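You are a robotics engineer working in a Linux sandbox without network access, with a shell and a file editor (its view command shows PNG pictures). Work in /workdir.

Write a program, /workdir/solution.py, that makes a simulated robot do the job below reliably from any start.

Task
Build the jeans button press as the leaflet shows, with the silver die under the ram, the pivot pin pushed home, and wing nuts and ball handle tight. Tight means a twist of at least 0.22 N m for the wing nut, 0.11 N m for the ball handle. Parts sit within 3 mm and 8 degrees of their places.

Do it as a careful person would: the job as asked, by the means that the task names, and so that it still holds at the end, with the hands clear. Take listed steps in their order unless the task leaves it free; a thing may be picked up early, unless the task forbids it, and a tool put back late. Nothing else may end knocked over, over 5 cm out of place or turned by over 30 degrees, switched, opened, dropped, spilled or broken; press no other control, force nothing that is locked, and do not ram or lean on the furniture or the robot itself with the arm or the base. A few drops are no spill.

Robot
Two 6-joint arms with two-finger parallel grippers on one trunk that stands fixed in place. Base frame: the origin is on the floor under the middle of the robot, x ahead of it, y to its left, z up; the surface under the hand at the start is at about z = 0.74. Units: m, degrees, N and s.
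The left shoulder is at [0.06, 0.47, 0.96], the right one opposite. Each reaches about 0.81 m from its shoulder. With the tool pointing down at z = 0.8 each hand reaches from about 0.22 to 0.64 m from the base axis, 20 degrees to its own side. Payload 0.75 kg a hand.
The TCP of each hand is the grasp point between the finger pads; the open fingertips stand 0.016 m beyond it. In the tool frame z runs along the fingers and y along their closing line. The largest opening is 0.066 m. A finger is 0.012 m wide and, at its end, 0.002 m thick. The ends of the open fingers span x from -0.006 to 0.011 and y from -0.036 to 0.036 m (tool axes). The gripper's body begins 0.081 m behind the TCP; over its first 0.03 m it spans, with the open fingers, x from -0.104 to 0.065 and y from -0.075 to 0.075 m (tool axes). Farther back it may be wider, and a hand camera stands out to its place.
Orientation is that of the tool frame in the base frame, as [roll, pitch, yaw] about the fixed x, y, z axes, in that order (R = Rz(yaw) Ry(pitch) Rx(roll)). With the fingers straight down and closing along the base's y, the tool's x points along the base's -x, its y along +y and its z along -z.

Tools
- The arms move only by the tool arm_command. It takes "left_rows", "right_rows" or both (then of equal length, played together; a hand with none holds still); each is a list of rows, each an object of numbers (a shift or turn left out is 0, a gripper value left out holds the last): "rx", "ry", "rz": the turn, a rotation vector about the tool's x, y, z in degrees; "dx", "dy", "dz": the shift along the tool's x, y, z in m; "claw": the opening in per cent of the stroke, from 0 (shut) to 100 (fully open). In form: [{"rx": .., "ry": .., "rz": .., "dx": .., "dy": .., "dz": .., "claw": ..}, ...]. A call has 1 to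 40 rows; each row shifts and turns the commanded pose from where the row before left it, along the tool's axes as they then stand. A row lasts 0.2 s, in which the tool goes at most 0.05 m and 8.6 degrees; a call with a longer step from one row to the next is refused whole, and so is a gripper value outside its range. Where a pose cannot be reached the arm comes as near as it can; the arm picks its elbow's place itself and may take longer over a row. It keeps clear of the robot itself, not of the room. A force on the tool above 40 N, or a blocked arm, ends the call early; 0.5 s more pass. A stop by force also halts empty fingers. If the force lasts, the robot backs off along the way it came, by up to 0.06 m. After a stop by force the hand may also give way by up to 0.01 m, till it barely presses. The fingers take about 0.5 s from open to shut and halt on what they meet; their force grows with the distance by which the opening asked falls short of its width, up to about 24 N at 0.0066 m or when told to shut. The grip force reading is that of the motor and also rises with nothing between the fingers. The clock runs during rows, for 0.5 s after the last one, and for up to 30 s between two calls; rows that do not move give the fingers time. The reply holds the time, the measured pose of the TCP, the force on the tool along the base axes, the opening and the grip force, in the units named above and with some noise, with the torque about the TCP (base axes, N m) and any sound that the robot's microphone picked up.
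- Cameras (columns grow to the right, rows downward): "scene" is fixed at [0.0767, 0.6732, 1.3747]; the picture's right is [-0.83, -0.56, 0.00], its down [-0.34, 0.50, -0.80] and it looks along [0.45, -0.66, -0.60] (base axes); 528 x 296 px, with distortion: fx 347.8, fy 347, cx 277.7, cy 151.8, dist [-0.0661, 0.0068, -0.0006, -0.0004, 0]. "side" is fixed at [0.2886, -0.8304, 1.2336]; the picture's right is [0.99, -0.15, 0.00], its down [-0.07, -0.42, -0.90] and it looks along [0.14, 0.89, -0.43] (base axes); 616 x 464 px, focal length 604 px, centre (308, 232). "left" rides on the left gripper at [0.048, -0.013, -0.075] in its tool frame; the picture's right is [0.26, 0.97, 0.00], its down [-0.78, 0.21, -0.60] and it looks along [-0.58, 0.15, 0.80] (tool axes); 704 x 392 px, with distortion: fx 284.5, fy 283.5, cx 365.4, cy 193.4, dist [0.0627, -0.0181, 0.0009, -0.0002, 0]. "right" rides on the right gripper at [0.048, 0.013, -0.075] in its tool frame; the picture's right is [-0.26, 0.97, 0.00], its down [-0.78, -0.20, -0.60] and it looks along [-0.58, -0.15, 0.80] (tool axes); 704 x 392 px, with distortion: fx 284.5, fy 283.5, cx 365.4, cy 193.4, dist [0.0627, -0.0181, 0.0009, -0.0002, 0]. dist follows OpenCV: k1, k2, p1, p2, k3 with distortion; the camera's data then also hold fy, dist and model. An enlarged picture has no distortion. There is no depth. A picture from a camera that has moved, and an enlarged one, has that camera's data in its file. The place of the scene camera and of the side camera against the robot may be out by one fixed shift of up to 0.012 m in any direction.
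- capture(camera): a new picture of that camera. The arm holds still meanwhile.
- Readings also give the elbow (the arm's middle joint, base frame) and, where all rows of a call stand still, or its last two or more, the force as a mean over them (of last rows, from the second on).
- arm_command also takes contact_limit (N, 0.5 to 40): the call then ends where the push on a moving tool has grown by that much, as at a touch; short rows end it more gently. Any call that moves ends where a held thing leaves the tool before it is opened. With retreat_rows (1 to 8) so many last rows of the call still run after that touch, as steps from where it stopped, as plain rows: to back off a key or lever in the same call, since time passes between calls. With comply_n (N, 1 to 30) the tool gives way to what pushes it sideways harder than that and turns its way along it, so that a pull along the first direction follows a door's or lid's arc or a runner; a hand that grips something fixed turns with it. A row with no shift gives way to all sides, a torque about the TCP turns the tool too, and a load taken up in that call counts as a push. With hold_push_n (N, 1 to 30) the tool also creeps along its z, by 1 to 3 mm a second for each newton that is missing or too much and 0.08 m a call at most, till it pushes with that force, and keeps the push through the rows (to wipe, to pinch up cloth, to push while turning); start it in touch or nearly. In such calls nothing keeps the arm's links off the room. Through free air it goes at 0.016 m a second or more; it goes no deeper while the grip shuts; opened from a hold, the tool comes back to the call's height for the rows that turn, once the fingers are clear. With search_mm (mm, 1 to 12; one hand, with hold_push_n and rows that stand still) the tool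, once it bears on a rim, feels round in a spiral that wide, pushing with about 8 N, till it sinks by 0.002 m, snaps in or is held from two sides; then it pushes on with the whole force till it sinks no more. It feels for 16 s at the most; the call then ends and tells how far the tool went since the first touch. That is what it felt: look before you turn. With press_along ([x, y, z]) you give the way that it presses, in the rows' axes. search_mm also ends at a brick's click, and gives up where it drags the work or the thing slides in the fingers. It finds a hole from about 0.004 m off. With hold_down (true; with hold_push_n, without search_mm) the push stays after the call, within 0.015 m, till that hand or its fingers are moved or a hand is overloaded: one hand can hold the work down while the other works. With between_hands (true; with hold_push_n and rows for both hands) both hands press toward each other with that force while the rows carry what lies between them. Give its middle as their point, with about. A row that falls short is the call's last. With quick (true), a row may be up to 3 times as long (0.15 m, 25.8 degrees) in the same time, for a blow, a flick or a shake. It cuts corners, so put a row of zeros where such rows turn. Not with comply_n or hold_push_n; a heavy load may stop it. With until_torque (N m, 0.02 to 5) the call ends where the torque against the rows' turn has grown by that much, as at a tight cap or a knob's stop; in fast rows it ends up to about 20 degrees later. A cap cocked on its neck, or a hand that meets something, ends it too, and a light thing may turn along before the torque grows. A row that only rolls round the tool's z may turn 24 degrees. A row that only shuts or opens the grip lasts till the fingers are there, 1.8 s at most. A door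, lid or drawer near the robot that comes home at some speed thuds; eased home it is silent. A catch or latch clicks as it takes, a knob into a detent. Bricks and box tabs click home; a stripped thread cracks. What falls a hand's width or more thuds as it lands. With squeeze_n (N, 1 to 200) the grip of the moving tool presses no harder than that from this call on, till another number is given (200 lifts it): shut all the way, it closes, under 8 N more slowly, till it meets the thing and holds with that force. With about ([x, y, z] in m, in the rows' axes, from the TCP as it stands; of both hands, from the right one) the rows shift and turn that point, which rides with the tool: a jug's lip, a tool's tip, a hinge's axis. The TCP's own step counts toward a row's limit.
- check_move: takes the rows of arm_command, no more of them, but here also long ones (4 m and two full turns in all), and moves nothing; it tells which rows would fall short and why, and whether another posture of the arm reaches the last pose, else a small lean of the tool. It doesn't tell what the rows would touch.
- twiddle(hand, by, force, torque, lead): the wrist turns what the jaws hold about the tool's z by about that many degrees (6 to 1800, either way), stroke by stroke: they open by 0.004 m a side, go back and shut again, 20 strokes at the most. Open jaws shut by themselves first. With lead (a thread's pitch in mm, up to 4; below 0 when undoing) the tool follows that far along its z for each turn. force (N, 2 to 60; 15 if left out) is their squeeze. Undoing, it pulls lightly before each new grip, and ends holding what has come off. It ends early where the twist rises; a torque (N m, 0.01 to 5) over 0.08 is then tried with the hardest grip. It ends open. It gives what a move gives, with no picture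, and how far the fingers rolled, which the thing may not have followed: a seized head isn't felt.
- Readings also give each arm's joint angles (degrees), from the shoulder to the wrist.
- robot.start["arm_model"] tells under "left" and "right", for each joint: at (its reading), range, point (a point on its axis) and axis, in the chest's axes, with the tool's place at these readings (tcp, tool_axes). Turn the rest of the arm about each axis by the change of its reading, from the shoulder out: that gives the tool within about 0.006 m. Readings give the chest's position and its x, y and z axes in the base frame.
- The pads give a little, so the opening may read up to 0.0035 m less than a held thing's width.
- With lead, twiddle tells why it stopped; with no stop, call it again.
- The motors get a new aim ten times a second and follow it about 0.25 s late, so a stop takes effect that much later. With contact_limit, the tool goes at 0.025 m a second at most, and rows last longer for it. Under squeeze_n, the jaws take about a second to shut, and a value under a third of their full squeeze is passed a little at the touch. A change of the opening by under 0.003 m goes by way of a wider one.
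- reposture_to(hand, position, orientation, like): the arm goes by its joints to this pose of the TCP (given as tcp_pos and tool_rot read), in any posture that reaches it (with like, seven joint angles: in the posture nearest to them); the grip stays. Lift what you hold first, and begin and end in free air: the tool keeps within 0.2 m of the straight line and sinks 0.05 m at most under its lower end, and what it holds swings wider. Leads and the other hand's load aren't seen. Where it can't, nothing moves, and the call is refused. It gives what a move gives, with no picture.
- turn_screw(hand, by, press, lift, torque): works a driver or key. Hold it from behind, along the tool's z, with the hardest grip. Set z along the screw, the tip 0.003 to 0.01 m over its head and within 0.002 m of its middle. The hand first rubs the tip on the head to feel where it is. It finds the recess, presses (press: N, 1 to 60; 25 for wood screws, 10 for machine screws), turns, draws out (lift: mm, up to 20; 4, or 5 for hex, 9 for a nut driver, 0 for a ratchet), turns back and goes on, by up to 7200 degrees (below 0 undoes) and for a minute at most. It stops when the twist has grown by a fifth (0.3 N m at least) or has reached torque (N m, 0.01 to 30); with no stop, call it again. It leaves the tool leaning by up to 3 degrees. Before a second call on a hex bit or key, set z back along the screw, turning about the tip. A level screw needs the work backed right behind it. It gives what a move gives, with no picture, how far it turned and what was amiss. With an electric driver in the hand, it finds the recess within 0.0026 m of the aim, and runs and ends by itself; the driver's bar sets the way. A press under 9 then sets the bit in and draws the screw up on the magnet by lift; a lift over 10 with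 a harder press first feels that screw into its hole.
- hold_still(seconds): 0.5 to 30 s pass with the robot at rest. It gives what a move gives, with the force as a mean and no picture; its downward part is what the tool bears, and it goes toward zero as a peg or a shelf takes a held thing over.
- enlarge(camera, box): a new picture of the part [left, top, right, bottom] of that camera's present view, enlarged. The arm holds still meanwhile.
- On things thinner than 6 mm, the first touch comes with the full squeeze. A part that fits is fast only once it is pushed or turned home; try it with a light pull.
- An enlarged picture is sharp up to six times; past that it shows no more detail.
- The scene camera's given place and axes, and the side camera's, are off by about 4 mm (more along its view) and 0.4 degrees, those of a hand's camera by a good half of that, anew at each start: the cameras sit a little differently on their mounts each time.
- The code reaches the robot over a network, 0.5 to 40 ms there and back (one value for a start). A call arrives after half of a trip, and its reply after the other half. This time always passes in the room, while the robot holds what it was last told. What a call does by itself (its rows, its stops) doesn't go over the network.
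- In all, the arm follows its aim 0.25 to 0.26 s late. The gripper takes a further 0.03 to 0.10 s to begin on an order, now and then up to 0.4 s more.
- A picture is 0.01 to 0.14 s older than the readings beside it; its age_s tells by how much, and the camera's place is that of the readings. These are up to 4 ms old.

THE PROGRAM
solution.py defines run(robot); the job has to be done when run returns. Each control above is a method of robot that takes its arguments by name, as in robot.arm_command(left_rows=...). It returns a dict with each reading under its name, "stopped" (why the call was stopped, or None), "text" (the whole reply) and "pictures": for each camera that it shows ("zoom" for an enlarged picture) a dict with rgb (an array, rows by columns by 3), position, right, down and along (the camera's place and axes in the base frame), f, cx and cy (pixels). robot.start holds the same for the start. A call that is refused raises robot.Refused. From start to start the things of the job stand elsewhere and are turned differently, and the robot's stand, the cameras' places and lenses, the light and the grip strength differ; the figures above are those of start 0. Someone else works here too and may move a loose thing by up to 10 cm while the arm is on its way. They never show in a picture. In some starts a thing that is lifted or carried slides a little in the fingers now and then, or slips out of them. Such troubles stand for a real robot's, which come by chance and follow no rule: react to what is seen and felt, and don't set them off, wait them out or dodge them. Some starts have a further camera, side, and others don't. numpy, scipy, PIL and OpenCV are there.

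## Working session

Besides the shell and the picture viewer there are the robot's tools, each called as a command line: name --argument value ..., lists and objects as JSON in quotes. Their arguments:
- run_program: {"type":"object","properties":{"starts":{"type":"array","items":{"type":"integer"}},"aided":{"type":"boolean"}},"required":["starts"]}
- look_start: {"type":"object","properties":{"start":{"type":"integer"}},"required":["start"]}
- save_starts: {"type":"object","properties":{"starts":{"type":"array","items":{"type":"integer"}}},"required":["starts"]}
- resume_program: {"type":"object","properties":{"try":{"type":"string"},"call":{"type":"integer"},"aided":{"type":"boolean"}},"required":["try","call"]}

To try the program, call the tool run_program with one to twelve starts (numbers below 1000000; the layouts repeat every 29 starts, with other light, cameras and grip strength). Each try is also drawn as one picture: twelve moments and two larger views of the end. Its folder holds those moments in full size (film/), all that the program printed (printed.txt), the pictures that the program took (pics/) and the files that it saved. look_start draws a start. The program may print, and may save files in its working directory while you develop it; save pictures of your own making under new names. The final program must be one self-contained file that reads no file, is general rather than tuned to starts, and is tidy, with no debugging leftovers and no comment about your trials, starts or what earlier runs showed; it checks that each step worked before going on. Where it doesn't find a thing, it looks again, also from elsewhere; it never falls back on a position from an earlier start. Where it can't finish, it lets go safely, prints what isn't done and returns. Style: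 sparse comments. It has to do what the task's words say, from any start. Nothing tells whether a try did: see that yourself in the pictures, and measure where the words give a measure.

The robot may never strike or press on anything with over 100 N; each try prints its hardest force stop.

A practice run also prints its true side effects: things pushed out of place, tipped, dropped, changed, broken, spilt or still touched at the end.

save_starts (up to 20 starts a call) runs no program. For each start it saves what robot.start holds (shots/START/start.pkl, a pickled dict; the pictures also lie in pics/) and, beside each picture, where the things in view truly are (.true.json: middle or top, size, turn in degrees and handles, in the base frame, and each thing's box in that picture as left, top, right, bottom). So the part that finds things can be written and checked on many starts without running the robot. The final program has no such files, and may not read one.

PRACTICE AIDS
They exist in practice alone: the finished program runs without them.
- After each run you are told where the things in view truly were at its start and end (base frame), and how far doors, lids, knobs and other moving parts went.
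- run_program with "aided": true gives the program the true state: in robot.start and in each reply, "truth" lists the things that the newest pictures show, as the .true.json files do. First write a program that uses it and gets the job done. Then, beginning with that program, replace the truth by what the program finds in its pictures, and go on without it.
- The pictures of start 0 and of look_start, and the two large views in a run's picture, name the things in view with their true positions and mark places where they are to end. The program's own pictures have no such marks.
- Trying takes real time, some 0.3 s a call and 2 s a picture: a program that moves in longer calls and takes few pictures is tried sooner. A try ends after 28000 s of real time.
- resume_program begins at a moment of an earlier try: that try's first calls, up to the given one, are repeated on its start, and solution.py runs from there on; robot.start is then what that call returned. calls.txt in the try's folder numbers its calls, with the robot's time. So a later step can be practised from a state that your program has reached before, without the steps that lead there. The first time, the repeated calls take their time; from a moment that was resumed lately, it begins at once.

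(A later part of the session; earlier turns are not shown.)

```bash
cd /workdir; for s in 0 3 10 12 4; do echo "--- $s"; awk '/===== wing/{p=1} /===== silver/{p=0} p' runs/034_start$s/notes.txt | grep -E "=====|plan|probe|start thread|fit wing|TRUE" | awk '/probe/{n=NF; s=$1" probe("NF") "; for(i=1;i<=NF;i++) if($i=="met") m=i; for(i=(m-7>3?m-7:3);i<=NF;i++) s=s" "$i; print s; t=0; next} /TRUE/{if(t++<1)print; next} {print}' | cut -c1-190 | head -22; done
```

```text
--- 0
[201] ===== wing nut 275
[201] plan wing nut left ((0, 0, 12.5), (1, 0, 0)) 20 1 0.102 True
[205]   fit wing nut [-0.4 -0.3 -0.1] [ 0.1  0.1 -0.2] 0.791 234
[235] probe(31)  1.2/-1.1W 1.4/-1.1W 1.2/-1.2W 1.1/-1.2W 1.1/-1.2W 0.7/-1.4W 0.8/-1.3 met [-2.4 0.1 0. ] turn [-0.4 0.3 -0.5]
[258] probe(30)  1.3/-0.2W 0.8/-1.2W 0.9/-1.3W 1.0/-1.3W 0.8/-1.2W 0.9/-1.3W 0.8/-1.3 met [ 0.7 -1. -0. ] turn [-0.6 -0.7 -0.5]
[258]   start thread 66
[262]   fit wing nut [-0.8 -0.1  0.2] [ 0.2  0.  -0. ] 0.712 235
[262]    TRUE wing nut [-84.8   0.4  27. ] yaw 235 tilt 0 | base [478. -19. 765.] -89
[506] ===== wing nut 833
[506] plan wing nut right ((0, 0, 12.5), (1, 0, 0)) 20 1 0.119 True
[510]   fit wing nut [1.7 1.1 0.1] [-0.  -0.1 -0.3] 0.772 238
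[545] probe(31)  0.2/0.2W 0.2/0.2W 0.3/0.2W 0.1/0.1W 0.1/0.2W 0.0/0.1W 0.2/-0.0 met [-0. -0.1 0. ] turn [ 0.1 -0.2 0.8]
[565] probe(27)  0.5/0.0W 0.4/0.1W 0.3/0.1W 0.5/0.0W 0.4/0.1W 0.5/0.0W 0.6/-0.1 met [ 0.3 0.4 -0. ] turn [-0.4 -0.6 1.1]
[592] probe(33)  0.1/0.1W 0.1/0.1W 0.2/0.0W 0.3/-0.1W 0.2/0.0W 0.2/-0.1W 0.3/-0.1 met [-0. 0.1 -0. ] turn [-0.4 -0.7 0.8]
[614] probe(28)  0.7/0.2W 0.7/0.2W 0.6/0.2W 0.5/0.1W 0.8/0.3W 0.7/0.2W 0.6/-0.0 met [-0.6 0.2 0. ] turn [-0.4 -0.6 0.5]
[638] probe(32)  0.7/0.7W 0.6/0.7W 0.6/0.7W 0.6/0.6W 0.5/0.8W 0.6/0.7W 0.6/0.6 met [ 0.6 -0.4 -0. ] turn [ 0.6 -0.4 -0.5]
[662] probe(31)  0.5/0.4W 0.7/0.4W 0.7/0.4W 0.6/0.4W 0.8/0.5W 0.5/0.2W 0.5/0.1 met [-0.4 0.2 0. ] turn [ 0.3 -0.3 0.3]
[687] probe(33)  0.8/0.1W 0.6/0.2W 0.7/0.2W 0.6/0.2W 0.6/0.2W 0.8/0.1W 0.6/0.1 met [ 0.6 -0.5 -0. ] turn [ 0. -0.2 1.1]
[713] probe(33)  0.4/1.4W 0.2/1.3W 0.2/1.4W 0.9/1.0W 0.3/1.1W 0.3/1.1W 0.5/1.0 met [ 0.6 0.4 -0. ] turn [-0.4 -1.1 0.7]
--- 3
[193] ===== wing nut 231
[193] plan wing nut left ((0, 0, 7), (0, 1, 0)) 10 -1 0.803 True
[196]   fit wing nut [1.  1.4 0. ] [ 0.1  0.1 -0.6] 0.616 219
[226] probe(29)  0.3/-1.0W 0.2/-1.1W 0.1/-1.2W 0.2/-1.1W 0.1/-1.3W 0.3/-1.3W 0.3/-1.2 met [-0.5 0.2 -0. ] turn [ 0.3 -0.7 0.3]
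[226]   start thread 66
[230]   fit wing nut [ 1.2 -0.6  0.5] [0.2 0.  7. ] 0.68 220
[230]    TRUE wing nut [-85.8   0.4  27. ] yaw 134 tilt 0 | base [480. 130. 765.] -89
[418] ===== wing nut 708
[418] plan wing nut right ((0, 0, 12.5), (1, 0, 0)) 40 -1 1.06 True
[422]   fit wing nut [-3.   1.1 -0.6] [0.1 0.  2.7] 0.613 216
[462] probe(39)  0.7/1.5W 0.4/1.5W 0.6/1.7W 0.5/1.4W 0.5/1.5W 0.4/1.4W 0.5/1.3 met [ 1. 0.2 -0. ] turn [-0.7 -1.2 -0.1]
[484] probe(29)  1.2/0.8W 0.9/0.8W 0.7/0.8W 1.1/0.6W 0.8/0.7W 0.7/0.6W 0.8/0.5 met [ 1.1 0.5 -0. ] turn [-0.8 -2.1 0.5]
[509] probe(33)  0.5/0.9W 0.5/0.9W 0.5/1.0W 0.9/0.3W 0.4/0.3W 0.1/0.3W 0.5/0.1 met [ 0.6 -0.1 -0. ] turn [ 0.4 -1. 0.2]
[533] probe(32)  0.9/0.5W 0.7/0.5W 0.8/0.6W 0.9/0.3W 0.8/0.4W 0.7/0.4W 1.0/0.3 met [ 0.9 -0.1 -0. ] turn [ 0.3 -0.1 0. ]
[564] probe(38)  1.0/0.6W 0.9/0.7W 1.0/0.6W 0.9/0.5W 1.0/0.5W 0.9/0.4W 0.8/0.4 met [ 0.9 -0.5 -0. ] turn [ 0. -0.9 0.5]
[588] probe(32)  0.7/0.5W 0.7/0.5W 0.8/0.5W 0.4/0.2W 0.6/0.3W 0.4/0.2W 0.3/0.2 met [-0.2 -0.6 -0. ] turn [ 1.1 0.1 -0. ]
[614] probe(34)  1.1/1.1W 1.0/1.2W 1.1/1.3W 1.0/1.0W 0.9/1.2W 0.9/1.1W 0.9/1.1 met [ 0.9 -0.3 -0. ] turn [ 0.6 -0.4 -1.3]
[636] probe(29)  0.5/1.4W 0.5/1.4W 0.5/1.5W 0.5/1.3W 0.9/0.5W 0.8/0.5W 1.0/0.3 met [-0.2 0.3 0. ] turn [ 0.3 -0.6 0.2]
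--- 10
[233] ===== wing nut 340
[233] plan wing nut left ((0, 0, 12.5), (1, 0, 0)) 20 1 0.155 True
[237]   fit wing nut [-1.4 -0.9 -0. ] [ 0.   0.1 -0.2] 0.733 239
[271] probe(32)  0.3/-1.1W 0.3/-1.0W 0.5/-1.2W 0.4/-1.2W 0.3/-1.2W 0.6/-1.3W 0.4/-1.3 met [-0.5 -0.1 0. ] turn [-0.4 -0.6 -0.9]
[271]   start thread 84
[275]   fit wing nut [-1.   1.1  0.4] [-0.1  0.9 -0.4] 0.642 236
[275]    TRUE wing nut [-85.   0.  27.] yaw 217 tilt 0 | base [479.  30. 765.] -90
[481] ===== wing nut 759
[481] plan wing nut right ((0, 0, 12.5), (1, 0, 0)) 30 1 0.589 True
[485]   fit wing nut [-1.2  0.9 -0.1] [-0.1  0.  -0.2] 0.674 234
[525] probe(36)  0.4/-0.4W 0.6/-0.5W 0.4/-0.4W 0.7/-0.5W 0.7/-0.5W 0.5/-0.4W 0.7/-0.5 met [0.3 0.1 0. ] turn [ 0.6 -0.3 1. ]
[525]   start thread 54
[529]   fit wing nut [1.2 0.  1.1] [-0.   0.  -0.1] 0.704 234
[529]    TRUE wing nut [-84.6  -0.2  22. ] yaw -32 tilt 0 | base [476.  32. 765.] -88
--- 12
[317] ===== wing nut 363
[317] plan wing nut left ((0, 0, 12.5), (1, 0, 0)) 20 1 0.105 True
[320]   fit wing nut [0.5 0.1 0. ] [-0.  -0.   0.1] 0.704 238
[354] probe(32)  1.6/-0.2W 1.5/-0.2W 1.5/-0.3W 1.3/-0.4W 1.2/-0.5W 1.2/-0.5W 1.2/-0.5 met [-1.6 -0.1 0. ] turn [-0.4 -0.5 0.9]
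[379] probe(30)  1.2/-0.3W 1.2/-0.3W 1.1/-0.3W 1.0/-0.5W 1.0/-0.4W 0.5/-0.7W 0.6/-0.6 met [-1.5 0.1 0. ] turn [-0.6 -0.7 0.2]
[379]   start thread 102
[383]   fit wing nut [-1.6  0.3 -0.5] [-0.   0.3  0.8] 0.677 237
[383]    TRUE wing nut [-85.6  -0.2  27. ] yaw 214 tilt 0 | base [477. 133. 765.] -88
[535] ===== wing nut 807
[535] plan wing nut right ((0, 0, 12.5), (1, 0, 0)) 40 -1 2.47 True
[539]   fit wing nut [1.8 1.5 0.5] [ 0.1 -0.  -1.1] 0.576 214
[572] probe(28)  0.9/3.4T 0.5/3.8 0.6/2.9 1.1/2.7T 0.4/0.2 0.2/-0.8 1.2/-4.0 met [-0.2 0. 0. ] turn [-0.1 -0.3 -2.2]
[572]   start thread 54
[576]   fit wing nut [-1.2  3.   0.9] [-0.5 -0.1 -0.9] 0.143 218
[576]    TRUE wing nut [ 53. -47.   6.] yaw -4 tilt 121 | base [501.  98. 765.] -90
--- 4
[176] ===== wing nut 261
[176] plan wing nut right ((0, 0, 12.5), (1, 0, 0)) 40 1 2.94 True
[179]   fit wing nut [ 1.4 -0.6  0.1] [ 0.1 -0.  -0.4] 0.65 229
[215] probe(33)  0.3/-1.1W 0.3/-1.1W 0.1/-1.1W 0.6/-1.4W 0.1/-1.1W 0.4/-1.3W 0.5/-1.3 met [ 0.2 0.3 -0. ] turn [ 0.3 0. -0.1]
[215]   start thread 24
[219]   fit wing nut [-0.4  0.6  0. ] [-0.  -0.6  0.1] 0.705 228
[219]    TRUE wing nut [-85.   0.  27.] yaw -24 tilt 0 | base [ 479. -120.  765.] -90
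[238] ===== wing nut 353
[238] plan wing nut right ((0, 0, 12.5), (1, 0, 0)) 20 1 0.14 True
[242]   fit wing nut [ 1.6 -0.5  0.2] [-0.  -0.  -0.4] 0.695 237
[272] probe(29)  0.1/-0.5W 0.3/-0.6W 0.0/-0.5W 0.1/-0.6W 0.2/-0.6W 0.0/-0.6W 0.2/-0.7 met [-0.1 -0.1 -0. ] turn [ 0.3 -0.3 0.7]
[272]   start thread 66
[276]   fit wing nut [ 0.3 -0.3  0.8] [ 0.4  0.3 -0.1] 0.656 237
[276]    TRUE wing nut [-84.2   0.6  27. ] yaw 232 tilt 0 | base [ 482. -121.  765.] -91
```

```bash
cd /workdir; for k in frame washer "silver die" "brass die" "black die" spring ram lever; do echo "--- $k"; for s in 0 1 2 3 4 6 10 12; do awk -v k="$k" '/press /{g=$0; sub(/ turn.*/,"",g); n=split(g,a," "); gap=a[n]} /probe/{ins=1} $0~"fit "k && ins{l=$0; sub(/.*fit [a-z ]+/,"",l); getline t; sub(/.*TRUE [a-z ]+/,"",t); sub(/\|.*/,"",t); print gap, l, "|", t; ins=0} /=====/{ins=0}' runs/034_start$s/notes.txt; done; done | cut -c1-130
```

```text
--- frame
2.4/3.7 [0.  0.8 0. ] [ 0.   0.1 -0.5] 0.776 164 | [-1.  0. 85.] yaw -1 tilt 0 
0.7/2.3 [ 0.1  0.2 -0. ] [ 0.2  0.1 -1. ] 0.716 147 | [-1.2  0.1 85. ] yaw 0 tilt 0 
2.1/4.3 [-0.6  0.1 -0.4] [ 0.2 -0.1  0.8] 0.691 167 | [-1.  0. 85.] yaw 1 tilt 0 
1.7/3.0 [ 1.1 -0.2 -1.2] [0.5 0.1 1.4] 0.724 130 | [-1.  0. 85.] yaw 1 tilt 0 
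1.1/1.6 [ 0.4  0.1 -0.6] [ 0.2 -0.  -0.2] 0.636 166 | [ 0.  0. 85.] yaw 0 tilt 0 
1.8/1.1 [ 0.7 -0.4  0.7] [ 0.4  0.  -0.3] 0.627 120 | [-0.  0. 85.] yaw -1 tilt 0 
1.3/2.8 [0.5 0.3 0.6] [ 0.5  0.  -0.2] 0.754 123 | [-1.  0. 85.] yaw -1 tilt 0 
2.8/6.3 [-1.   1.3  0.2] [-1.  -0.1  2.1] 0.571 133 | [ 0.2 -0.1 85. ] yaw 0 tilt 0 
--- washer
0.2/0.2 [0.7 0.3 0.9] [-0.1  0.2  0. ] 0.975 245 | [-85.   1.  11.] yaw 180 tilt 0 
0.8/-1.1 [-0.5  0.3  1. ] [-0.4  0.4 -0.2] 0.913 250 | [-85.   1.  11.] yaw 180 tilt 0 
1.0/0.0 [-0.5  0.2  1.1] [-0.5 -0.3  0.1] 0.935 244 | [-86.2  -1.4  11. ] yaw 62 tilt 0 
1.4/0.0 [-0.3 -0.4  1.2] [-0.3  0.4 -0.1] 0.935 259 | [-86.2  -1.4  11. ] yaw 62 tilt 0 
1.3/-0.2 [ 0.1 -0.4  0.6] [0.2 0.4 0. ] 0.882 244 | [-85.   0.  11.] yaw 210 tilt 0 
0.9/0.1 [-0.7 -0.2  1.4] [ 0.   0.1 -0. ] 0.991 259 | [-85.   0.  11.] yaw 210 tilt 0 
0.5/-1.4 [-0.  -0.1  0.3] [ 0.2 -0.5  0.4] 0.917 244 | [-85.   0.  11.] yaw -82 tilt 0 
0.4/-0.8 [-0.2 -0.5  0.5] [-0.2  0.5 -0.3] 0.914 257 | [-85.   0.  11.] yaw -82 tilt 0 
0.2/-0.6 [0.2 0.2 1.2] [-0.1  0.2  0.1] 0.953 258 | [-85.   1.  11.] yaw 180 tilt 0 
1.1/0.4 [-0.1  0.6  1.3] [-0.3 -0.   0. ] 0.804 243 | [-85.   0.  11.] yaw 181 tilt 0 
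0.6/0.9 [0.6 0.1 1.3] [ 0.1  0.1 -0. ] 0.988 249 | [-85.   0.  11.] yaw 181 tilt 0 
0.7/-0.6 [-0.7  0.4  1.1] [ 0.2  0.5 -0.4] 0.856 259 | [-84.8  -0.6  11. ] yaw 209 tilt 0 
1.2/0.1 [-0.4 -0.4  1.1] [-0.3 -0.7  0.1] 0.952 244 | [-84.8  -0.6  11. ] yaw 209 tilt 0 
--- silver die
1.0/-0.8 [ 0.2 -0.5 -1.1] [-0.4  0.5 -0. ] 0.869 136 | [-30.8  -0.5  13. ] yaw -42 tilt 0 
0.5/1.4 [-0.   0.1 -0.8] [-0.2  0.7 -0.3] 0.818 135 | [-30.6  -0.1  13. ] yaw 114 tilt 0 
1.1/-1.1 [ 0.3  1.  -1.8] [-0.4  0.5  1.1] 0.854 138 | [-30.   0.  13.] yaw 0 tilt 0 
1.6/0.2 [ 0.8 -0.3  0.1] [ 0.2  0.2 -0.3] 0.763 177 | [-29.3   0.9  13. ] yaw 107 tilt 0 
0.9/0.2 [ 0.3  0.1 -1. ] [-0.4  0.7 -0.3] 0.881 138 | [-30.2  -0.4  13. ] yaw 241 tilt 0 
0.9/-1.3 [ 0.  -1.4 -0.7] [-0.2  1.2  0.1] 0.928 111 | [-30.4  -0.7  13. ] yaw 165 tilt 0 
1.4/1.4 [-0.4 -1.1 -0.5] [-0.1 -0.8  0.2] 0.908 136 | [-60. -32.  13.] yaw -6 tilt 3 
--- brass die
0.4/-1.2 [-0.  -0.3 -1.9] [0.4 0.1 0.3] 0.869 160 | [-50.6 -48.2   3. ] yaw -75 tilt 0 
0.7/-1.3 [ 0.1 -0.2 -1.5] [ 0.6 -0.4 -0.3] 0.878 150 | [-50.3 -48.4   3. ] yaw 150 tilt 0 
1.3/-1.5 [ 0.1 -0.5 -2.5] [ 0.4 -0.1 -0.3] 0.862 160 | [-50. -48.   3.] yaw 254 tilt 0 
2.6/6.4 [ 0.7  0.1 -1.7] [ 0.2  0.4 -0.3] 0.816 154 | [-49.1 -48.    3. ] yaw 14 tilt 0 
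0.5/-1.1 [ 0.3 -0.3 -1.7] [-0.1  1.7  0.2] 0.759 148 | [-49.4 -48.8   3. ] yaw 149 tilt 0 
0.4/-1.4 [-0.5  0.1 -2. ] [ 0.3 -0.2  0.2] 0.837 157 | [-50.8 -47.6   3. ] yaw -14 tilt 0 
2.0/5.5 [-0.9 -0.8  0. ] [ 0.2 -0.2 -0.3] 0.863 26 | [-50.9 -48.6   3. ] yaw -76 tilt 0 
2.7/-3.2 [-1.1  2.9 -0.2] [-0.6 -0.1 -0.2] 0.285 171 | [650] checkpoint 6
--- black die
0.7/-0.8 [ 0.3  0.5 -0.8] [-0.2  0.2  0.2] 0.88 162 | [  9.4 -47.3   3. ] yaw 211 tilt 0 
0.5/-1.2 [-0.2  0.3 -0.9] [ 0. -0. -0.] 0.944 178 | [  9.8 -48.5   3. ] yaw 118 tilt 0 
0.9/-1.1 [-0.5 -0.5 -1.1] [ 0.1 -0.1 -0. ] 0.916 169 | [ 10. -49.   3.] yaw 105 tilt 0 
0.4/-1.1 [ 0.3 -0.8 -1.1] [ 0.3  0.1 -0.2] 0.895 193 | [ 11.1 -47.7   3. ] yaw 167 tilt 0 
0.3/-1.0 [-0.1  0.3 -1.3] [ 0.5  0.9 -0.1] 0.846 155 | [  9.6 -48.8   3. ] yaw 15 tilt 0 
0.7/-0.8 [-0.1 -0.3 -1. ] [ 0.2  0.1 -0.3] 0.855 161 | [ 10.2 -48.5   3. ] yaw 195 tilt 0 
2.6/5.7 [ 1.6 -0.3  0.3] [0.1 0.3 0.1] 0.614 8 | [  5.2 -48.6  13. ] yaw 178 tilt 0 
0.9/-2.7 [-1.2  0.9 -7.1] [ 0.4 -0.  -0.5] 0.7 170 | [685] checkpoint 7
--- spring
1.0/-0.2 [-0.2  0.3  0.5] [-0.5  0.2 -0. ] 0.839 126 | [-29.8   0.4 123. ] yaw -59 tilt 0 
1.8/1.3 [-0.5  1.  -0.5] [-0.2 -0.1  0.9] 0.722 127 | [-29.6  -0.1 123. ] yaw 85 tilt 0 
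1.8/0.3 [ 0.5  0.2 -0.3] [0.4 0.1 0.3] 0.794 127 | [-29.   1. 123.] yaw 74 tilt 0 
0.7/0.5 [ 0.6 -0.3  1.2] [-0.   0.2  0.5] 0.805 135 | [-30.3   0.8 123. ] yaw 1 tilt 0 
0.7/0.9 [-1.   1.   0.2] [-0.4  0.1 -0.2] 0.781 126 | [-29.5   0.2 123. ] yaw 29 tilt 0 
1.0/-2.0 [1.3 2.7 0.8] [-0.4  0.2 -0.4] 0.151 118 | [-60. -33.  39.] yaw 205 tilt 3 
--- ram
2.8/26.9 [ 0.1  0.3 -0.6] [ 0.3 -0.2 -0.2] 0.889 160 | [-30.8  -0.5 105. ] yaw -54 tilt 0 
2.0/26.0 [ 0.3  0.1 -0. ] [ 0.3  0.2 -0.7] 0.838 164 | [-29.6  -0.1 105. ] yaw 53 tilt 0 
0.5/-0.4 [ 0.7 -0.5 -0.4] [0.1 0.  0.4] 0.779 147 | [-29.   1. 105.] yaw 58 tilt 0 
0.9/-0.6 [ 0.   0.  -0.6] [ 0.1 -0.1 -1.4] 0.833 182 | [-30.2  -0.1 105. ] yaw -79 tilt 0 
2.5/21.5 [-0.1  0.4 -0.4] [-0.1  0.1  0.1] 0.901 170 | [-29.5   0.2 105. ] yaw 178 tilt 0 
2.0/-4.3 [ 0.7 -0.3 -0.1] [ 0.4  0.6 -0.1] 0.178 181 | [-78. -69.   6.] yaw 127 tilt 113 
--- lever
2.6/-0.0 [0.3 2.3 0.7] [-1.  -0.2 -0. ] 0.88 259 | [-41.8   0.6 158. ] yaw 0 tilt 0 
2.1/0.6 [-0.9 -1.   0.3] [1.1 1.6 0.8] 0.867 217 | [-40.6  -0.8 158. ] yaw 1 tilt 0 
0.7/1.5 [-0.  -0.8 -0.4] [-0.4  0.9  0.5] 0.225 223 | [-81.   4.  79.] yaw 1 tilt 66 
0.6/-0.8 [ 0.2 -0.5  0.6] [-1.2  0.2 -0.5] 0.868 219 | [-40.4   1.  158. ] yaw 0 tilt 0 
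0.6/-0.8 [ 1.  -0.5 -0.3] [-0.2 -0.8 -0.8] 0.873 141 | [-38.5   1.8 158. ] yaw -1 tilt 0 
```

```bash
cd /workdir; grep -h -A3 "twists" runs/034_start*/notes.txt runs/03[1-3]_start*/notes.txt | grep -E "twists|stroke|TRUE" | sed -e 's/miss.*//' | cut -c1-170 | head -70
```

```text
[332]   twists 0.03 0.08 0.03 0.05 0.05 0.09 0.04 0.03 0.03
[332]   stroke 7 firm from 83.4 by 27 width 12.6 12.6 twist 0.03 (0.04) friction 0.08 
[334]    TRUE wing nut [-85.6   0.8  25. ] yaw -32 tilt 0 | base [475. -19. 765.] -88
[356]   twists -0.04 0.00 0.04 0.04 0.04 0.05 0.05 0.04 0.05 0.04 0.03
[356]   stroke 9 firm from 0 by 33 width 12.9 12.9 twist 0.03 (0.05) friction 0.07 
[358]    TRUE wing nut [-85.6  -0.2  25. ] yaw 235 tilt 0 | base [476. -19. 765.] -88
[493]   twists 0.11 0.15 0.22 0.19 0.17 0.22 0.30 0.30 0.30 0.37 0.35 0.38 0.36 0.28 0.27 0.17 0.19 0.23 0.26 0.18 0.18 0.14 0.12
[493]   stroke 26 firm from 0 by 69 width 31.8 32.1 twist 0.12 (0.13) friction 0.06 
[495]    TRUE wing nut [-85.6  -0.2  21. ] yaw -65 tilt 0 | base [475. -19. 765.] -88
[503]   twists 0.40 0.40 0.50 0.51
[503]   stroke 27 firm from 0 by 12 width 15.9 16.3 twist 0.50 (0.59) friction 0.06 
[505]    TRUE wing nut [-85.6  -0.2  21. ] yaw -75 tilt 0 | base [475. -18. 765.] -88
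[1235]   twists 0.51 0.47
[1235]   stroke 14 firm from 0 by 6 width 30 29.8 twist 0.47 (0.51) friction 0.08 
[1237]    TRUE ball [-127.5   14.1  173. ] yaw -20 tilt 0 | base [474. -19. 765.] -89
[658]   twists 0.05 0.07 0.06 0.07 0.05 0.06 0.04 0.03 0.04 0.06 0.03
[658]   stroke 57 firm from 0 by 33 width 12.8 12.8 twist 0.03 (0.05) friction 0.05 
[660]    TRUE wing nut [-84.8  -0.6  27. ] yaw 80 tilt 0 | base [526. -70. 765.] -89
[1472]   twists 0.49 0.53
[1472]   stroke 20 firm from 0 by 6 width 29.6 29.6 twist 0.49 (0.61) friction 0.05 
[1474]    TRUE ball [-111.4    6.7  173. ] yaw 224 tilt 0 | base [524. -70. 765.] -88
[323]   twists 0.04 0.04 0.03 0.05 0.02 0.02 0.01 0.07 0.07 0.05 0.05
[323]   stroke 2 firm from 0 by 33 width 31.6 31.4 twist 0.05 (0.07) friction 0.08 
[325]    TRUE wing nut [-85.   0.  26.] yaw -65 tilt 0 | base [479.  30. 765.] -90
[363]   twists 0.06 0.08 0.12 0.10 0.14 0.07 0.03 0.09 0.06
[363]   stroke 6 firm from 95.2 by 27 width 12.4 12.4 twist 0.06 (0.12) friction 0.08 
[365]    TRUE wing nut [-85.  -1.  25.] yaw -44 tilt 0 | base [479.  31. 765.] -90
[404]   twists 0.03 0.07 0.06 0.17 0.11 0.08 0.09 0.07 0.08
[404]   stroke 10 firm from 95.6 by 27 width 12.4 12.4 twist 0.07 (0.13) friction 0.08 
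[406]    TRUE wing nut [-84.8   0.4  24. ] yaw -45 tilt 0 | base [477.  31. 765.] -89
[444]   twists 0.07 0.12 0.07 0.17 0.03 0.10 0.07 0.10 0.05
[444]   stroke 14 firm from 95.6 by 27 width 12.6 12.4 twist 0.05 (0.08) friction 0.07 
[446]    TRUE wing nut [-84.8  -0.6  23. ] yaw -46 tilt 0 | base [476.  32. 765.] -89
[521]   twists 0.24 0.28 0.24 0.20 0.20 0.20 0.21 0.17 0.08
[521]   stroke 12 firm from 0 by 27 width 21.3 11 twist 0.08 (0.10) friction 0.05 
[523]    TRUE wing nut [-85.2  -0.4  21. ] yaw -44 tilt 0 | base [481. 125. 765.] -91
[415]   twists 0.06 0.07 0.07 0.26 0.45 0.44 0.45 0.48
[415]   stroke 17 firm from 90.8 by 24 width 12.7 15.1 twist 0.45 (0.55) friction 0.07 
[417]    TRUE wing nut [-84.5   1.2  19. ] yaw -3 tilt 0 | base [484. 132. 765.] -92
[305]   twists 0.07 0.10 0.04 0.07 0.05 0.03 0.05 0.00 -0.01
[305]   stroke 1 firm from 89.2 by 27 width 12.5 12.5 twist -0.01 (0.02) friction 0.08 
[307]    TRUE wing nut [-85.2   0.6  27. ] yaw 232 tilt 0 | base [ 482. -121.  765.] -91
[343]   twists 0.07 0.07 0.06 0.05 0.04 0.04 0.03 0.01 0.01
[343]   stroke 5 firm from 89.7 by 27 width 12.5 12.5 twist 0.01 (0.03) friction 0.03 
[345]    TRUE wing nut [-85.2   0.6  27. ] yaw 232 tilt 0 | base [ 482. -121.  765.] -91
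[396]   twists 0.07 0.02 0.11 0.05 0.02 -0.00 0.04 -0.01 0.01
[396]   stroke 11 firm from 89.6 by 27 width 12.5 12.5 twist -0.01 (0.05) friction 0.03 
[398]    TRUE wing nut [-85.2   0.6  27. ] yaw 232 tilt 0 | base [ 482. -121.  765.] -91
[382]   twists 0.04 -0.06 -0.02 0.08 0.07 -0.01 0.08 0.08 0.06 -0.00 0.02
[382]   stroke 18 firm from 0 by 33 width 12.9 12.5 twist -0.00 (0.01) friction 0.08 
[384]    TRUE wing nut [-85.6  -0.2  22. ] yaw 254 tilt 0 | base [526.  31. 765.] -88
[432]   twists 0.11 0.13 0.17 0.16 0.20 0.16 0.15 0.18 0.33 0.46 0.50
[432]   stroke 24 firm from 60.8 by 33 width 12.5 13.3 twist 0.46 (0.61) friction 0.07 
[434]    TRUE wing nut [-84.6   0.8  21. ] yaw 200 tilt 0 | base [525.  32. 765.] -88
[333]   twists -0.02 -0.01 -0.01 0.00 0.09 0.07 0.07 0.03 -0.02 0.01 0.06 0.06 0.05 0.06 0.07 0.04 0.07 0.05 0.02 0.01 0.01 0.03 0.04 0.11 0.05 0.08 0.09 0.06 0.10
[333]   stroke 5 firm from 0 by 87 width 12.7 12.7 twist 0.06 (0.12) friction 0.08 
[335]    TRUE wing nut [-86.   0.  25.] yaw 16 tilt 0 | base [430.  74. 765.] -90
[372]   twists 0.03 0.03 0.03 0.04 0.04 0.00 0.04 -0.00 0.02 0.01 0.04 0.07 0.08 -0.00 -0.02 0.02 0.05 0.08 0.06 0.12 0.10 0.04 0.08 0.09 0.10 0.02 0.08 0.05 0.07
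[372]   stroke 7 firm from 0 by 87 width 12.7 12.7 twist 0.05 (0.08) friction 0.07 
[374]    TRUE wing nut [-85.   0.  25.] yaw 184 tilt 0 | base [431.  75. 765.] -90
[428]   twists -0.03 0.06 0.05 0.06 0.05 0.02 0.02 0.02 -0.00 0.01 0.01 0.03 0.05 0.03 0.03 0.05 -0.01 0.06 0.07 0.02 0.04 0.07 0.08 0.01 0.06 0.09 0.06 0.07 -0.00
[428]   stroke 11 firm from 0 by 87 width 13 12.7 twist -0.00 (0.03) friction 0.06 
[430]    TRUE wing nut [-84.8   0.4  24. ] yaw 195 tilt 0 | base [429.  72. 765.] -89
[469]   twists 0.02 0.02 0.02 0.08 0.01 0.05 0.03 0.05 -0.00 -0.01 -0.00 -0.02 0.01 0.05 0.01 0.05 0.11 0.00 0.09 0.11 0.06 0.05 0.02 0.01 0.12 0.06 0.13 0.07 0.11
[469]   stroke 13 firm from 0 by 87 width 12.7 12.7 twist 0.07 (0.12) friction 0.05 
[471]    TRUE wing nut [-85.   0.  23.] yaw 4 tilt 0 | base [431.  72. 765.] -90
[507]   twists 0.02 0.01 0.02 0.02 0.02 0.02 -0.02 -0.01 0.01 -0.00 0.02 0.01 -0.00 0.01 0.10 0.05 0.07 0.11 0.01 0.00 0.05 0.05 0.09 0.03 0.04 0.07 0.07 0.14 0.10
[507]   stroke 15 firm from 0 by 87 width 12.7 12.7 twist 0.10 (0.11) friction 0.05 
[509]    TRUE wing nut [-85.   0.  23.] yaw 183 tilt 0 | base [432.  71. 765.] -90
[543]   twists 0.33 0.38 0.42 0.44 0.41 0.51 0.54
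```

```bash
cd /workdir; for d in runs/034_start* runs/02[1-9]_start*; do awk -v d=$d '/probe/{for(i=1;i<=NF;i++) if($i=="met") m=i; p=$(m-1); t=$0; sub(/.*turn/,"",t)} /start thread/{printf "%s %s %s thread %s z:", d, p, t, $NF; c=0; on=1} on&&/TRUE (wing|ball)/{l=$0; sub(/\] yaw.*/,"",l); n=split(l,a," "); if(c++<9) printf " %s", a[n]} /=====/{if(on) print ""; on=0} END{if(on)print ""}' $d/notes.txt; done 2>/dev/null | cut -c1-150
```

```text
runs/034_start0 0.8/-1.3  [-0.6 -0.7 -0.5] thread 66 z: 27. 27. 27. 26. 26. 26. 26. 25. 25.
runs/034_start0 1.0/-2.5  [ 0.7 -0.3  0.3] thread 54 z: 179. 179. 178. 178. 177. 177. 176. 176. 176.
runs/034_start1 0.3/-0.5  [-0.6  0.3  0.5] thread 78 z: 27. 27. 27. 27. 27. 27. 27. 27. 27.
runs/034_start1 0.6/-2.7  [1.2 0.5 0.1] thread 54 z: 179. 179. 179. 178. 178. 178. 178. 177. 177.
runs/034_start10 0.4/-1.3  [-0.4 -0.6 -0.9] thread 84 z: 27. 27. 26. 26. 26. 26. 25. 25. 25.
runs/034_start10 0.7/-0.5  [ 0.6 -0.3  1. ] thread 54 z: 22. 28. 22. 28. 22. 28. 22. 27. 22.
runs/034_start12 0.6/-0.6  [-0.6 -0.7  0.2] thread 102 z: 27. 27. 26. 26. 25. 25. 24. 24. 23.
runs/034_start12 1.2/-4.0  [-0.1 -0.3 -2.2] thread 54 z: 6. 21.
runs/034_start2 1.0/-0.9  [ 0.8 -1.1 -1.4] thread 78 z: 27. 27. 26. 26. 26. 25. 25. 25.
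runs/034_start2 1.0/-3.1  [ 0.4 -1.1 -0.3] thread 18 z:
runs/034_start3 0.3/-1.2  [ 0.3 -0.7  0.3] thread 66 z: 27. 27. 26. 26. 25. 25. 24. 24. 23.
runs/034_start3 1.1/-2.8  [-0.7 -0.7  1.2] thread 96 z:
runs/034_start4 0.5/-1.3  [ 0.3  0.  -0.1] thread 24 z: 27.
runs/034_start4 0.2/-0.7  [ 0.3 -0.3  0.7] thread 66 z: 27. 28. 27. 28. 27. 28. 27. 27. 27.
runs/034_start6 0.2/-0.8  [ 0.2 -0.3 -0.4] thread 54 z: 27. 27. 27. 26. 26. 26. 25. 25. 25.
runs/034_start6 1.2/-3.3  [-0.4 -0.2  0.4] thread 60 z:
```

```bash
cd /workdir; sed -n '/start thread/,$p' runs/034_start1/notes.txt | grep -E "stroke|TRUE wing|orbit" | sed -e 's/miss.*//' -e 's/| base.*//' | head -24 | cut -c1-120; echo; sed -n '/start thread/,$p' runs/034_start4/notes.txt | grep -E "stroke|TRUE wing|orbit|watch|FAILED|thread" | grep -v "85.2" | sed -e 's/miss.*//' -e 's/| base.*//' | awk 'NR<8 || /TRUE|stroke/' | head -40 | cut -c1-120
```

```text
[249]    TRUE wing nut [-85.   0.  27.] yaw 268 tilt 0 
[249] orbit left 37 -1 90 1.54
[267]   stroke 0  from 0 by 90 width 13.1 13.4 twist 0.12 (0.18) friction 0.08 
[269]    TRUE wing nut [-85.   0.  27.] yaw 204 tilt 0 
[274]   stroke 1  from 45.5 by 44.5 width 13.5 13.4 twist 0.04 (0.08) friction 0.10 
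[276]    TRUE wing nut [-85.   0.  27.] yaw 198 tilt 0 
[280]   stroke 2  from 51.7 by 38.3 width 13.3 13.1 twist 0.01 (0.05) friction 0.08 
[282]    TRUE wing nut [-85.   0.  27.] yaw 198 tilt 0 
[287]   stroke 3  from 51.9 by 38.1 width 13.4 13.4 twist 0.04 (0.09) friction 0.06 
[289]    TRUE wing nut [-85.  -1.  27.] yaw 195 tilt 0 
[295]   stroke 4  from 55.9 by 34.1 width 13.4 13.5 twist 0.08 (0.12) friction 0.04 
[297]    TRUE wing nut [-85.  -1.  27.] yaw 195 tilt 0 
[301]   stroke 5  from 56.4 by 33.6 width 13.3 13.3 twist 0.05 (0.10) friction 0.06 
[303]    TRUE wing nut [-85.  -1.  27.] yaw 192 tilt 0 
[307]   stroke 6  from 58.7 by 31.3 width 13.4 13.4 twist 0.08 (0.13) friction 0.05 
[309]    TRUE wing nut [-85.  -1.  27.] yaw 192 tilt 0 
[313]   stroke 7  from 58.8 by 31.2 width 13.5 13.5 twist 0.05 (0.08) friction 0.05 
[315]    TRUE wing nut [-85.  -1.  27.] yaw 192 tilt 0 
[319]   stroke 8  from 58.7 by 31.3 width 13.4 13.4 twist 0.07 (0.09) friction 0.05 
[321]    TRUE wing nut [-85.   0.  27.] yaw 192 tilt 0 
[325]   stroke 9  from 58.8 by 31.2 width 13.4 13.4 twist 0.03 (0.07) friction 0.05 
[327]    TRUE wing nut [-85.   0.  27.] yaw 192 tilt 0 
[333]   stroke 10  from 58.8 by 31.2 width 13.4 13.4 twist 0.06 (0.09) friction 0.05 
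[335]    TRUE wing nut [-85.   0.  27.] yaw 192 tilt 0 

[215]   start thread 24
[219]    TRUE wing nut [-85.   0.  27.] yaw -24 tilt 0 
[219] orbit left 37 -1 90 1.34
[225]   watch [ 0.2 -0.5  0.3] off [-0.1  0.1  6. ] spin -1.4 0.626 216 1
[231]   watch [-0.3 -0.1  0.4] off [-0.4  0.1  6.3] spin -0.49 0.66 211 1
[233]   stroke 0  from 0 by 90 width 19.5 18.3 twist 0.02 (0.07) friction 0.08 
[235]   watch [ 0.9 -1.1 -0.1] off [ 0.5 -1.   6.3] spin 131 0.229 193 12
[276]    TRUE wing nut [-84.2   0.6  27. ] yaw 232 tilt 0 
[276]    TRUE wing nut [85.8 -0.4 28. ] yaw 219 tilt 0 
[289]   stroke 0  from 6.82 by 107 width 13.3 13.7 twist -0.01 (0.02) friction 0.08 
[291]    TRUE wing nut [-84.2   0.6  27. ] yaw 233 tilt 0 
[291]    TRUE wing nut [84.8  0.6 28. ] yaw 156 tilt 0 
[305]   stroke 1 firm from 89.2 by 27 width 12.5 12.5 twist -0.01 (0.02) friction 0.08 
[307]    TRUE wing nut [84.8 -0.4 28. ] yaw 130 tilt 0 
[311]   stroke 2  from 0 by 114 width 15.2 13.7 twist 0.06 (0.08) friction 0.04 
[313]    TRUE wing nut [84.8 -0.4 27. ] yaw -23 tilt 0 
[319]   stroke 3  from 0 by 114 width 33.5 33.5 twist -0.04 (-0.01) friction 0.06 
[321]    TRUE wing nut [84.8 -0.4 27. ] yaw 227 tilt 0 
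[327]   stroke 4  from 0 by 114 width 13.3 13.3 twist 0.01 (0.04) friction 0.03 
[329]    TRUE wing nut [-84.2   0.6  27. ] yaw 232 tilt 0 
[329]    TRUE wing nut [84.8 -0.4 27. ] yaw 156 tilt 0 
[343]   stroke 5 firm from 89.7 by 27 width 12.5 12.5 twist 0.01 (0.03) friction 0.03 
[345]    TRUE wing nut [84.8 -0.4 27. ] yaw 130 tilt 0 
[350]   stroke 6  from 0 by 114 width 13.7 13.7 twist 0.01 (0.04) friction 0.01 
[352]    TRUE wing nut [-84.2   0.6  27. ] yaw 232 tilt 0 
[352]    TRUE wing nut [84.8 -0.4 26. ] yaw -24 tilt 0 
[357]   stroke 7  from 0 by 114 width 33.5 33.5 twist 0.05 (0.07) friction 0.01 
[359]    TRUE wing nut [84.8 -0.4 26. ] yaw 226 tilt 0 
[366]   stroke 8  from 0.682 by 113 width 13.7 13.3 twist 0.03 (0.04) friction 0.01 
[368]    TRUE wing nut [84.8 -0.4 26. ] yaw 148 tilt 0 
[374]   stroke 9  from 0 by 114 width 33.1 33.5 twist 0.04 (0.05) friction 0.01 
[376]    TRUE wing nut [-84.2   0.6  27. ] yaw 232 tilt 0 
[376]    TRUE wing nut [84.8 -1.4 25. ] yaw 40 tilt 0 
[382]   stroke 10  from 6.8 by 107 width 13.3 13.7 twist -0.01 (0.02) friction 0.03 
[384]    TRUE wing nut [84.8 -0.4 25. ] yaw -24 tilt 0 
[396]   stroke 11 firm from 89.6 by 27 width 12.5 12.5 twist -0.01 (0.05) friction 0.03 
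[398]    TRUE wing nut [84.8 -0.4 25. ] yaw -49 tilt 0 
```

```bash
cd /workdir; awk '/===== lever/{p=1} /===== pin/{p=0} p' runs/034_start2/notes.txt | grep -v ">> .*stops so far" | cut -c1-260 | tail -22; awk '/===== ball/{p=1} p' runs/034_start3/notes.txt | grep -v ">> .*stops so far" | cut -c1-200 | tail -12
```

```text
[544] ===== lever 750
[544] plan lever left ((10, 0, 12), (0, 1, 0)) -40 -1 0.872 True
[544] go right 2 [-19.  -35.  123.3  -1.8  90.1  -2. ]
[546] go left 1 [-38.6  34.8 100.6 -66.5  35.  -78.5]
[549]   fit lever [ 0.7 -2.2  0.1] [ 0.  -0.3 -0.1] 0.88 253
[550]    reach [ 0.2 -0.4 -0.2]
[551]    reach [1.  0.8 0.7]
[552]    reach [-0.1 -0.9 -0.7]
[554]   width 11.6 of 11.6 off [0.9 0.8 0.7]
[556]   gauge lever [-0.4  0.5  0.2] [-2.4 -1.6 -1.4] 0.858 3
[556] go left 3 [ -30.1   36.6   61.7  -41.5   66.2 -108.8]
[558]   gauge lever [-0.2  0.2  0.1] [-1.1 -0.7 -0.9] 0.872 3
[560]   aim [-0.2 -1.1  0.2] [0.  0.  0.4] 0.816 248
[560]   aim frame [-0.  0. -0.] [ 0.2  0.  -0.2] 0.776 252
[572]   probe 0.2/9.4 1.6/7.6T 1.0/5.9T 1.0/3.1T 1.1/3.9T 0.8/2.7T 0.7/2.6T 1.2/3.7T 0.5/2.4 0.6/-1.4 0.8/-3.6 met [-0.1  0.4  0. ] turn [-0.8 -0.8 -0.4]
[583]   press 0.8/18.2 0.2/18.2 0.2/18.2 0.6/14.3 0.6/12.6 0.7/8.4 0.8/8.2 1.0/3.9 1.0/3.1 0.9/1.8 0.8/1.5 0.7/1.5 turn [-0.8 -0.9  1.2]
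[584]   let go [-1.9 -2.2 -5.7]
[586]   fit lever [-0.  -0.8 -0.4] [-0.4  0.9  0.5] 0.225 223
[586]    TRUE lever [-81.   4.  79.] yaw 1 tilt 66 | base [482.  30. 765.] -90
[586] checkpoint 10
    self.release(arm, put.opening)
    ~~~~~~~~~~~~^^^^^^^^^^^^^^^^^^
  File "solution.py", line 1644, in release
    arm.slide(shifted(T, -T[:3, 2] * arm.hold.entry), pace=0.012)
    ~~~~~~~~~^^^^^^^^^^^^^^^^^^^^^^^^^^^^^^^^^^^^^^^^^^^^^^^^^^^^
  File "solution.py", line 796, in slide
    raise Halted('out of reach')
<run_path>.Halted: out of reach

[1044] go left 1 [ 19.2 -34.9 122.4   1.   91.6   2.6]
[1045] go right 1 [-15.5 -36.1 123.    2.7  91.4   0.9]
[1046] cpu 68.5 clock 1.35e+03
```

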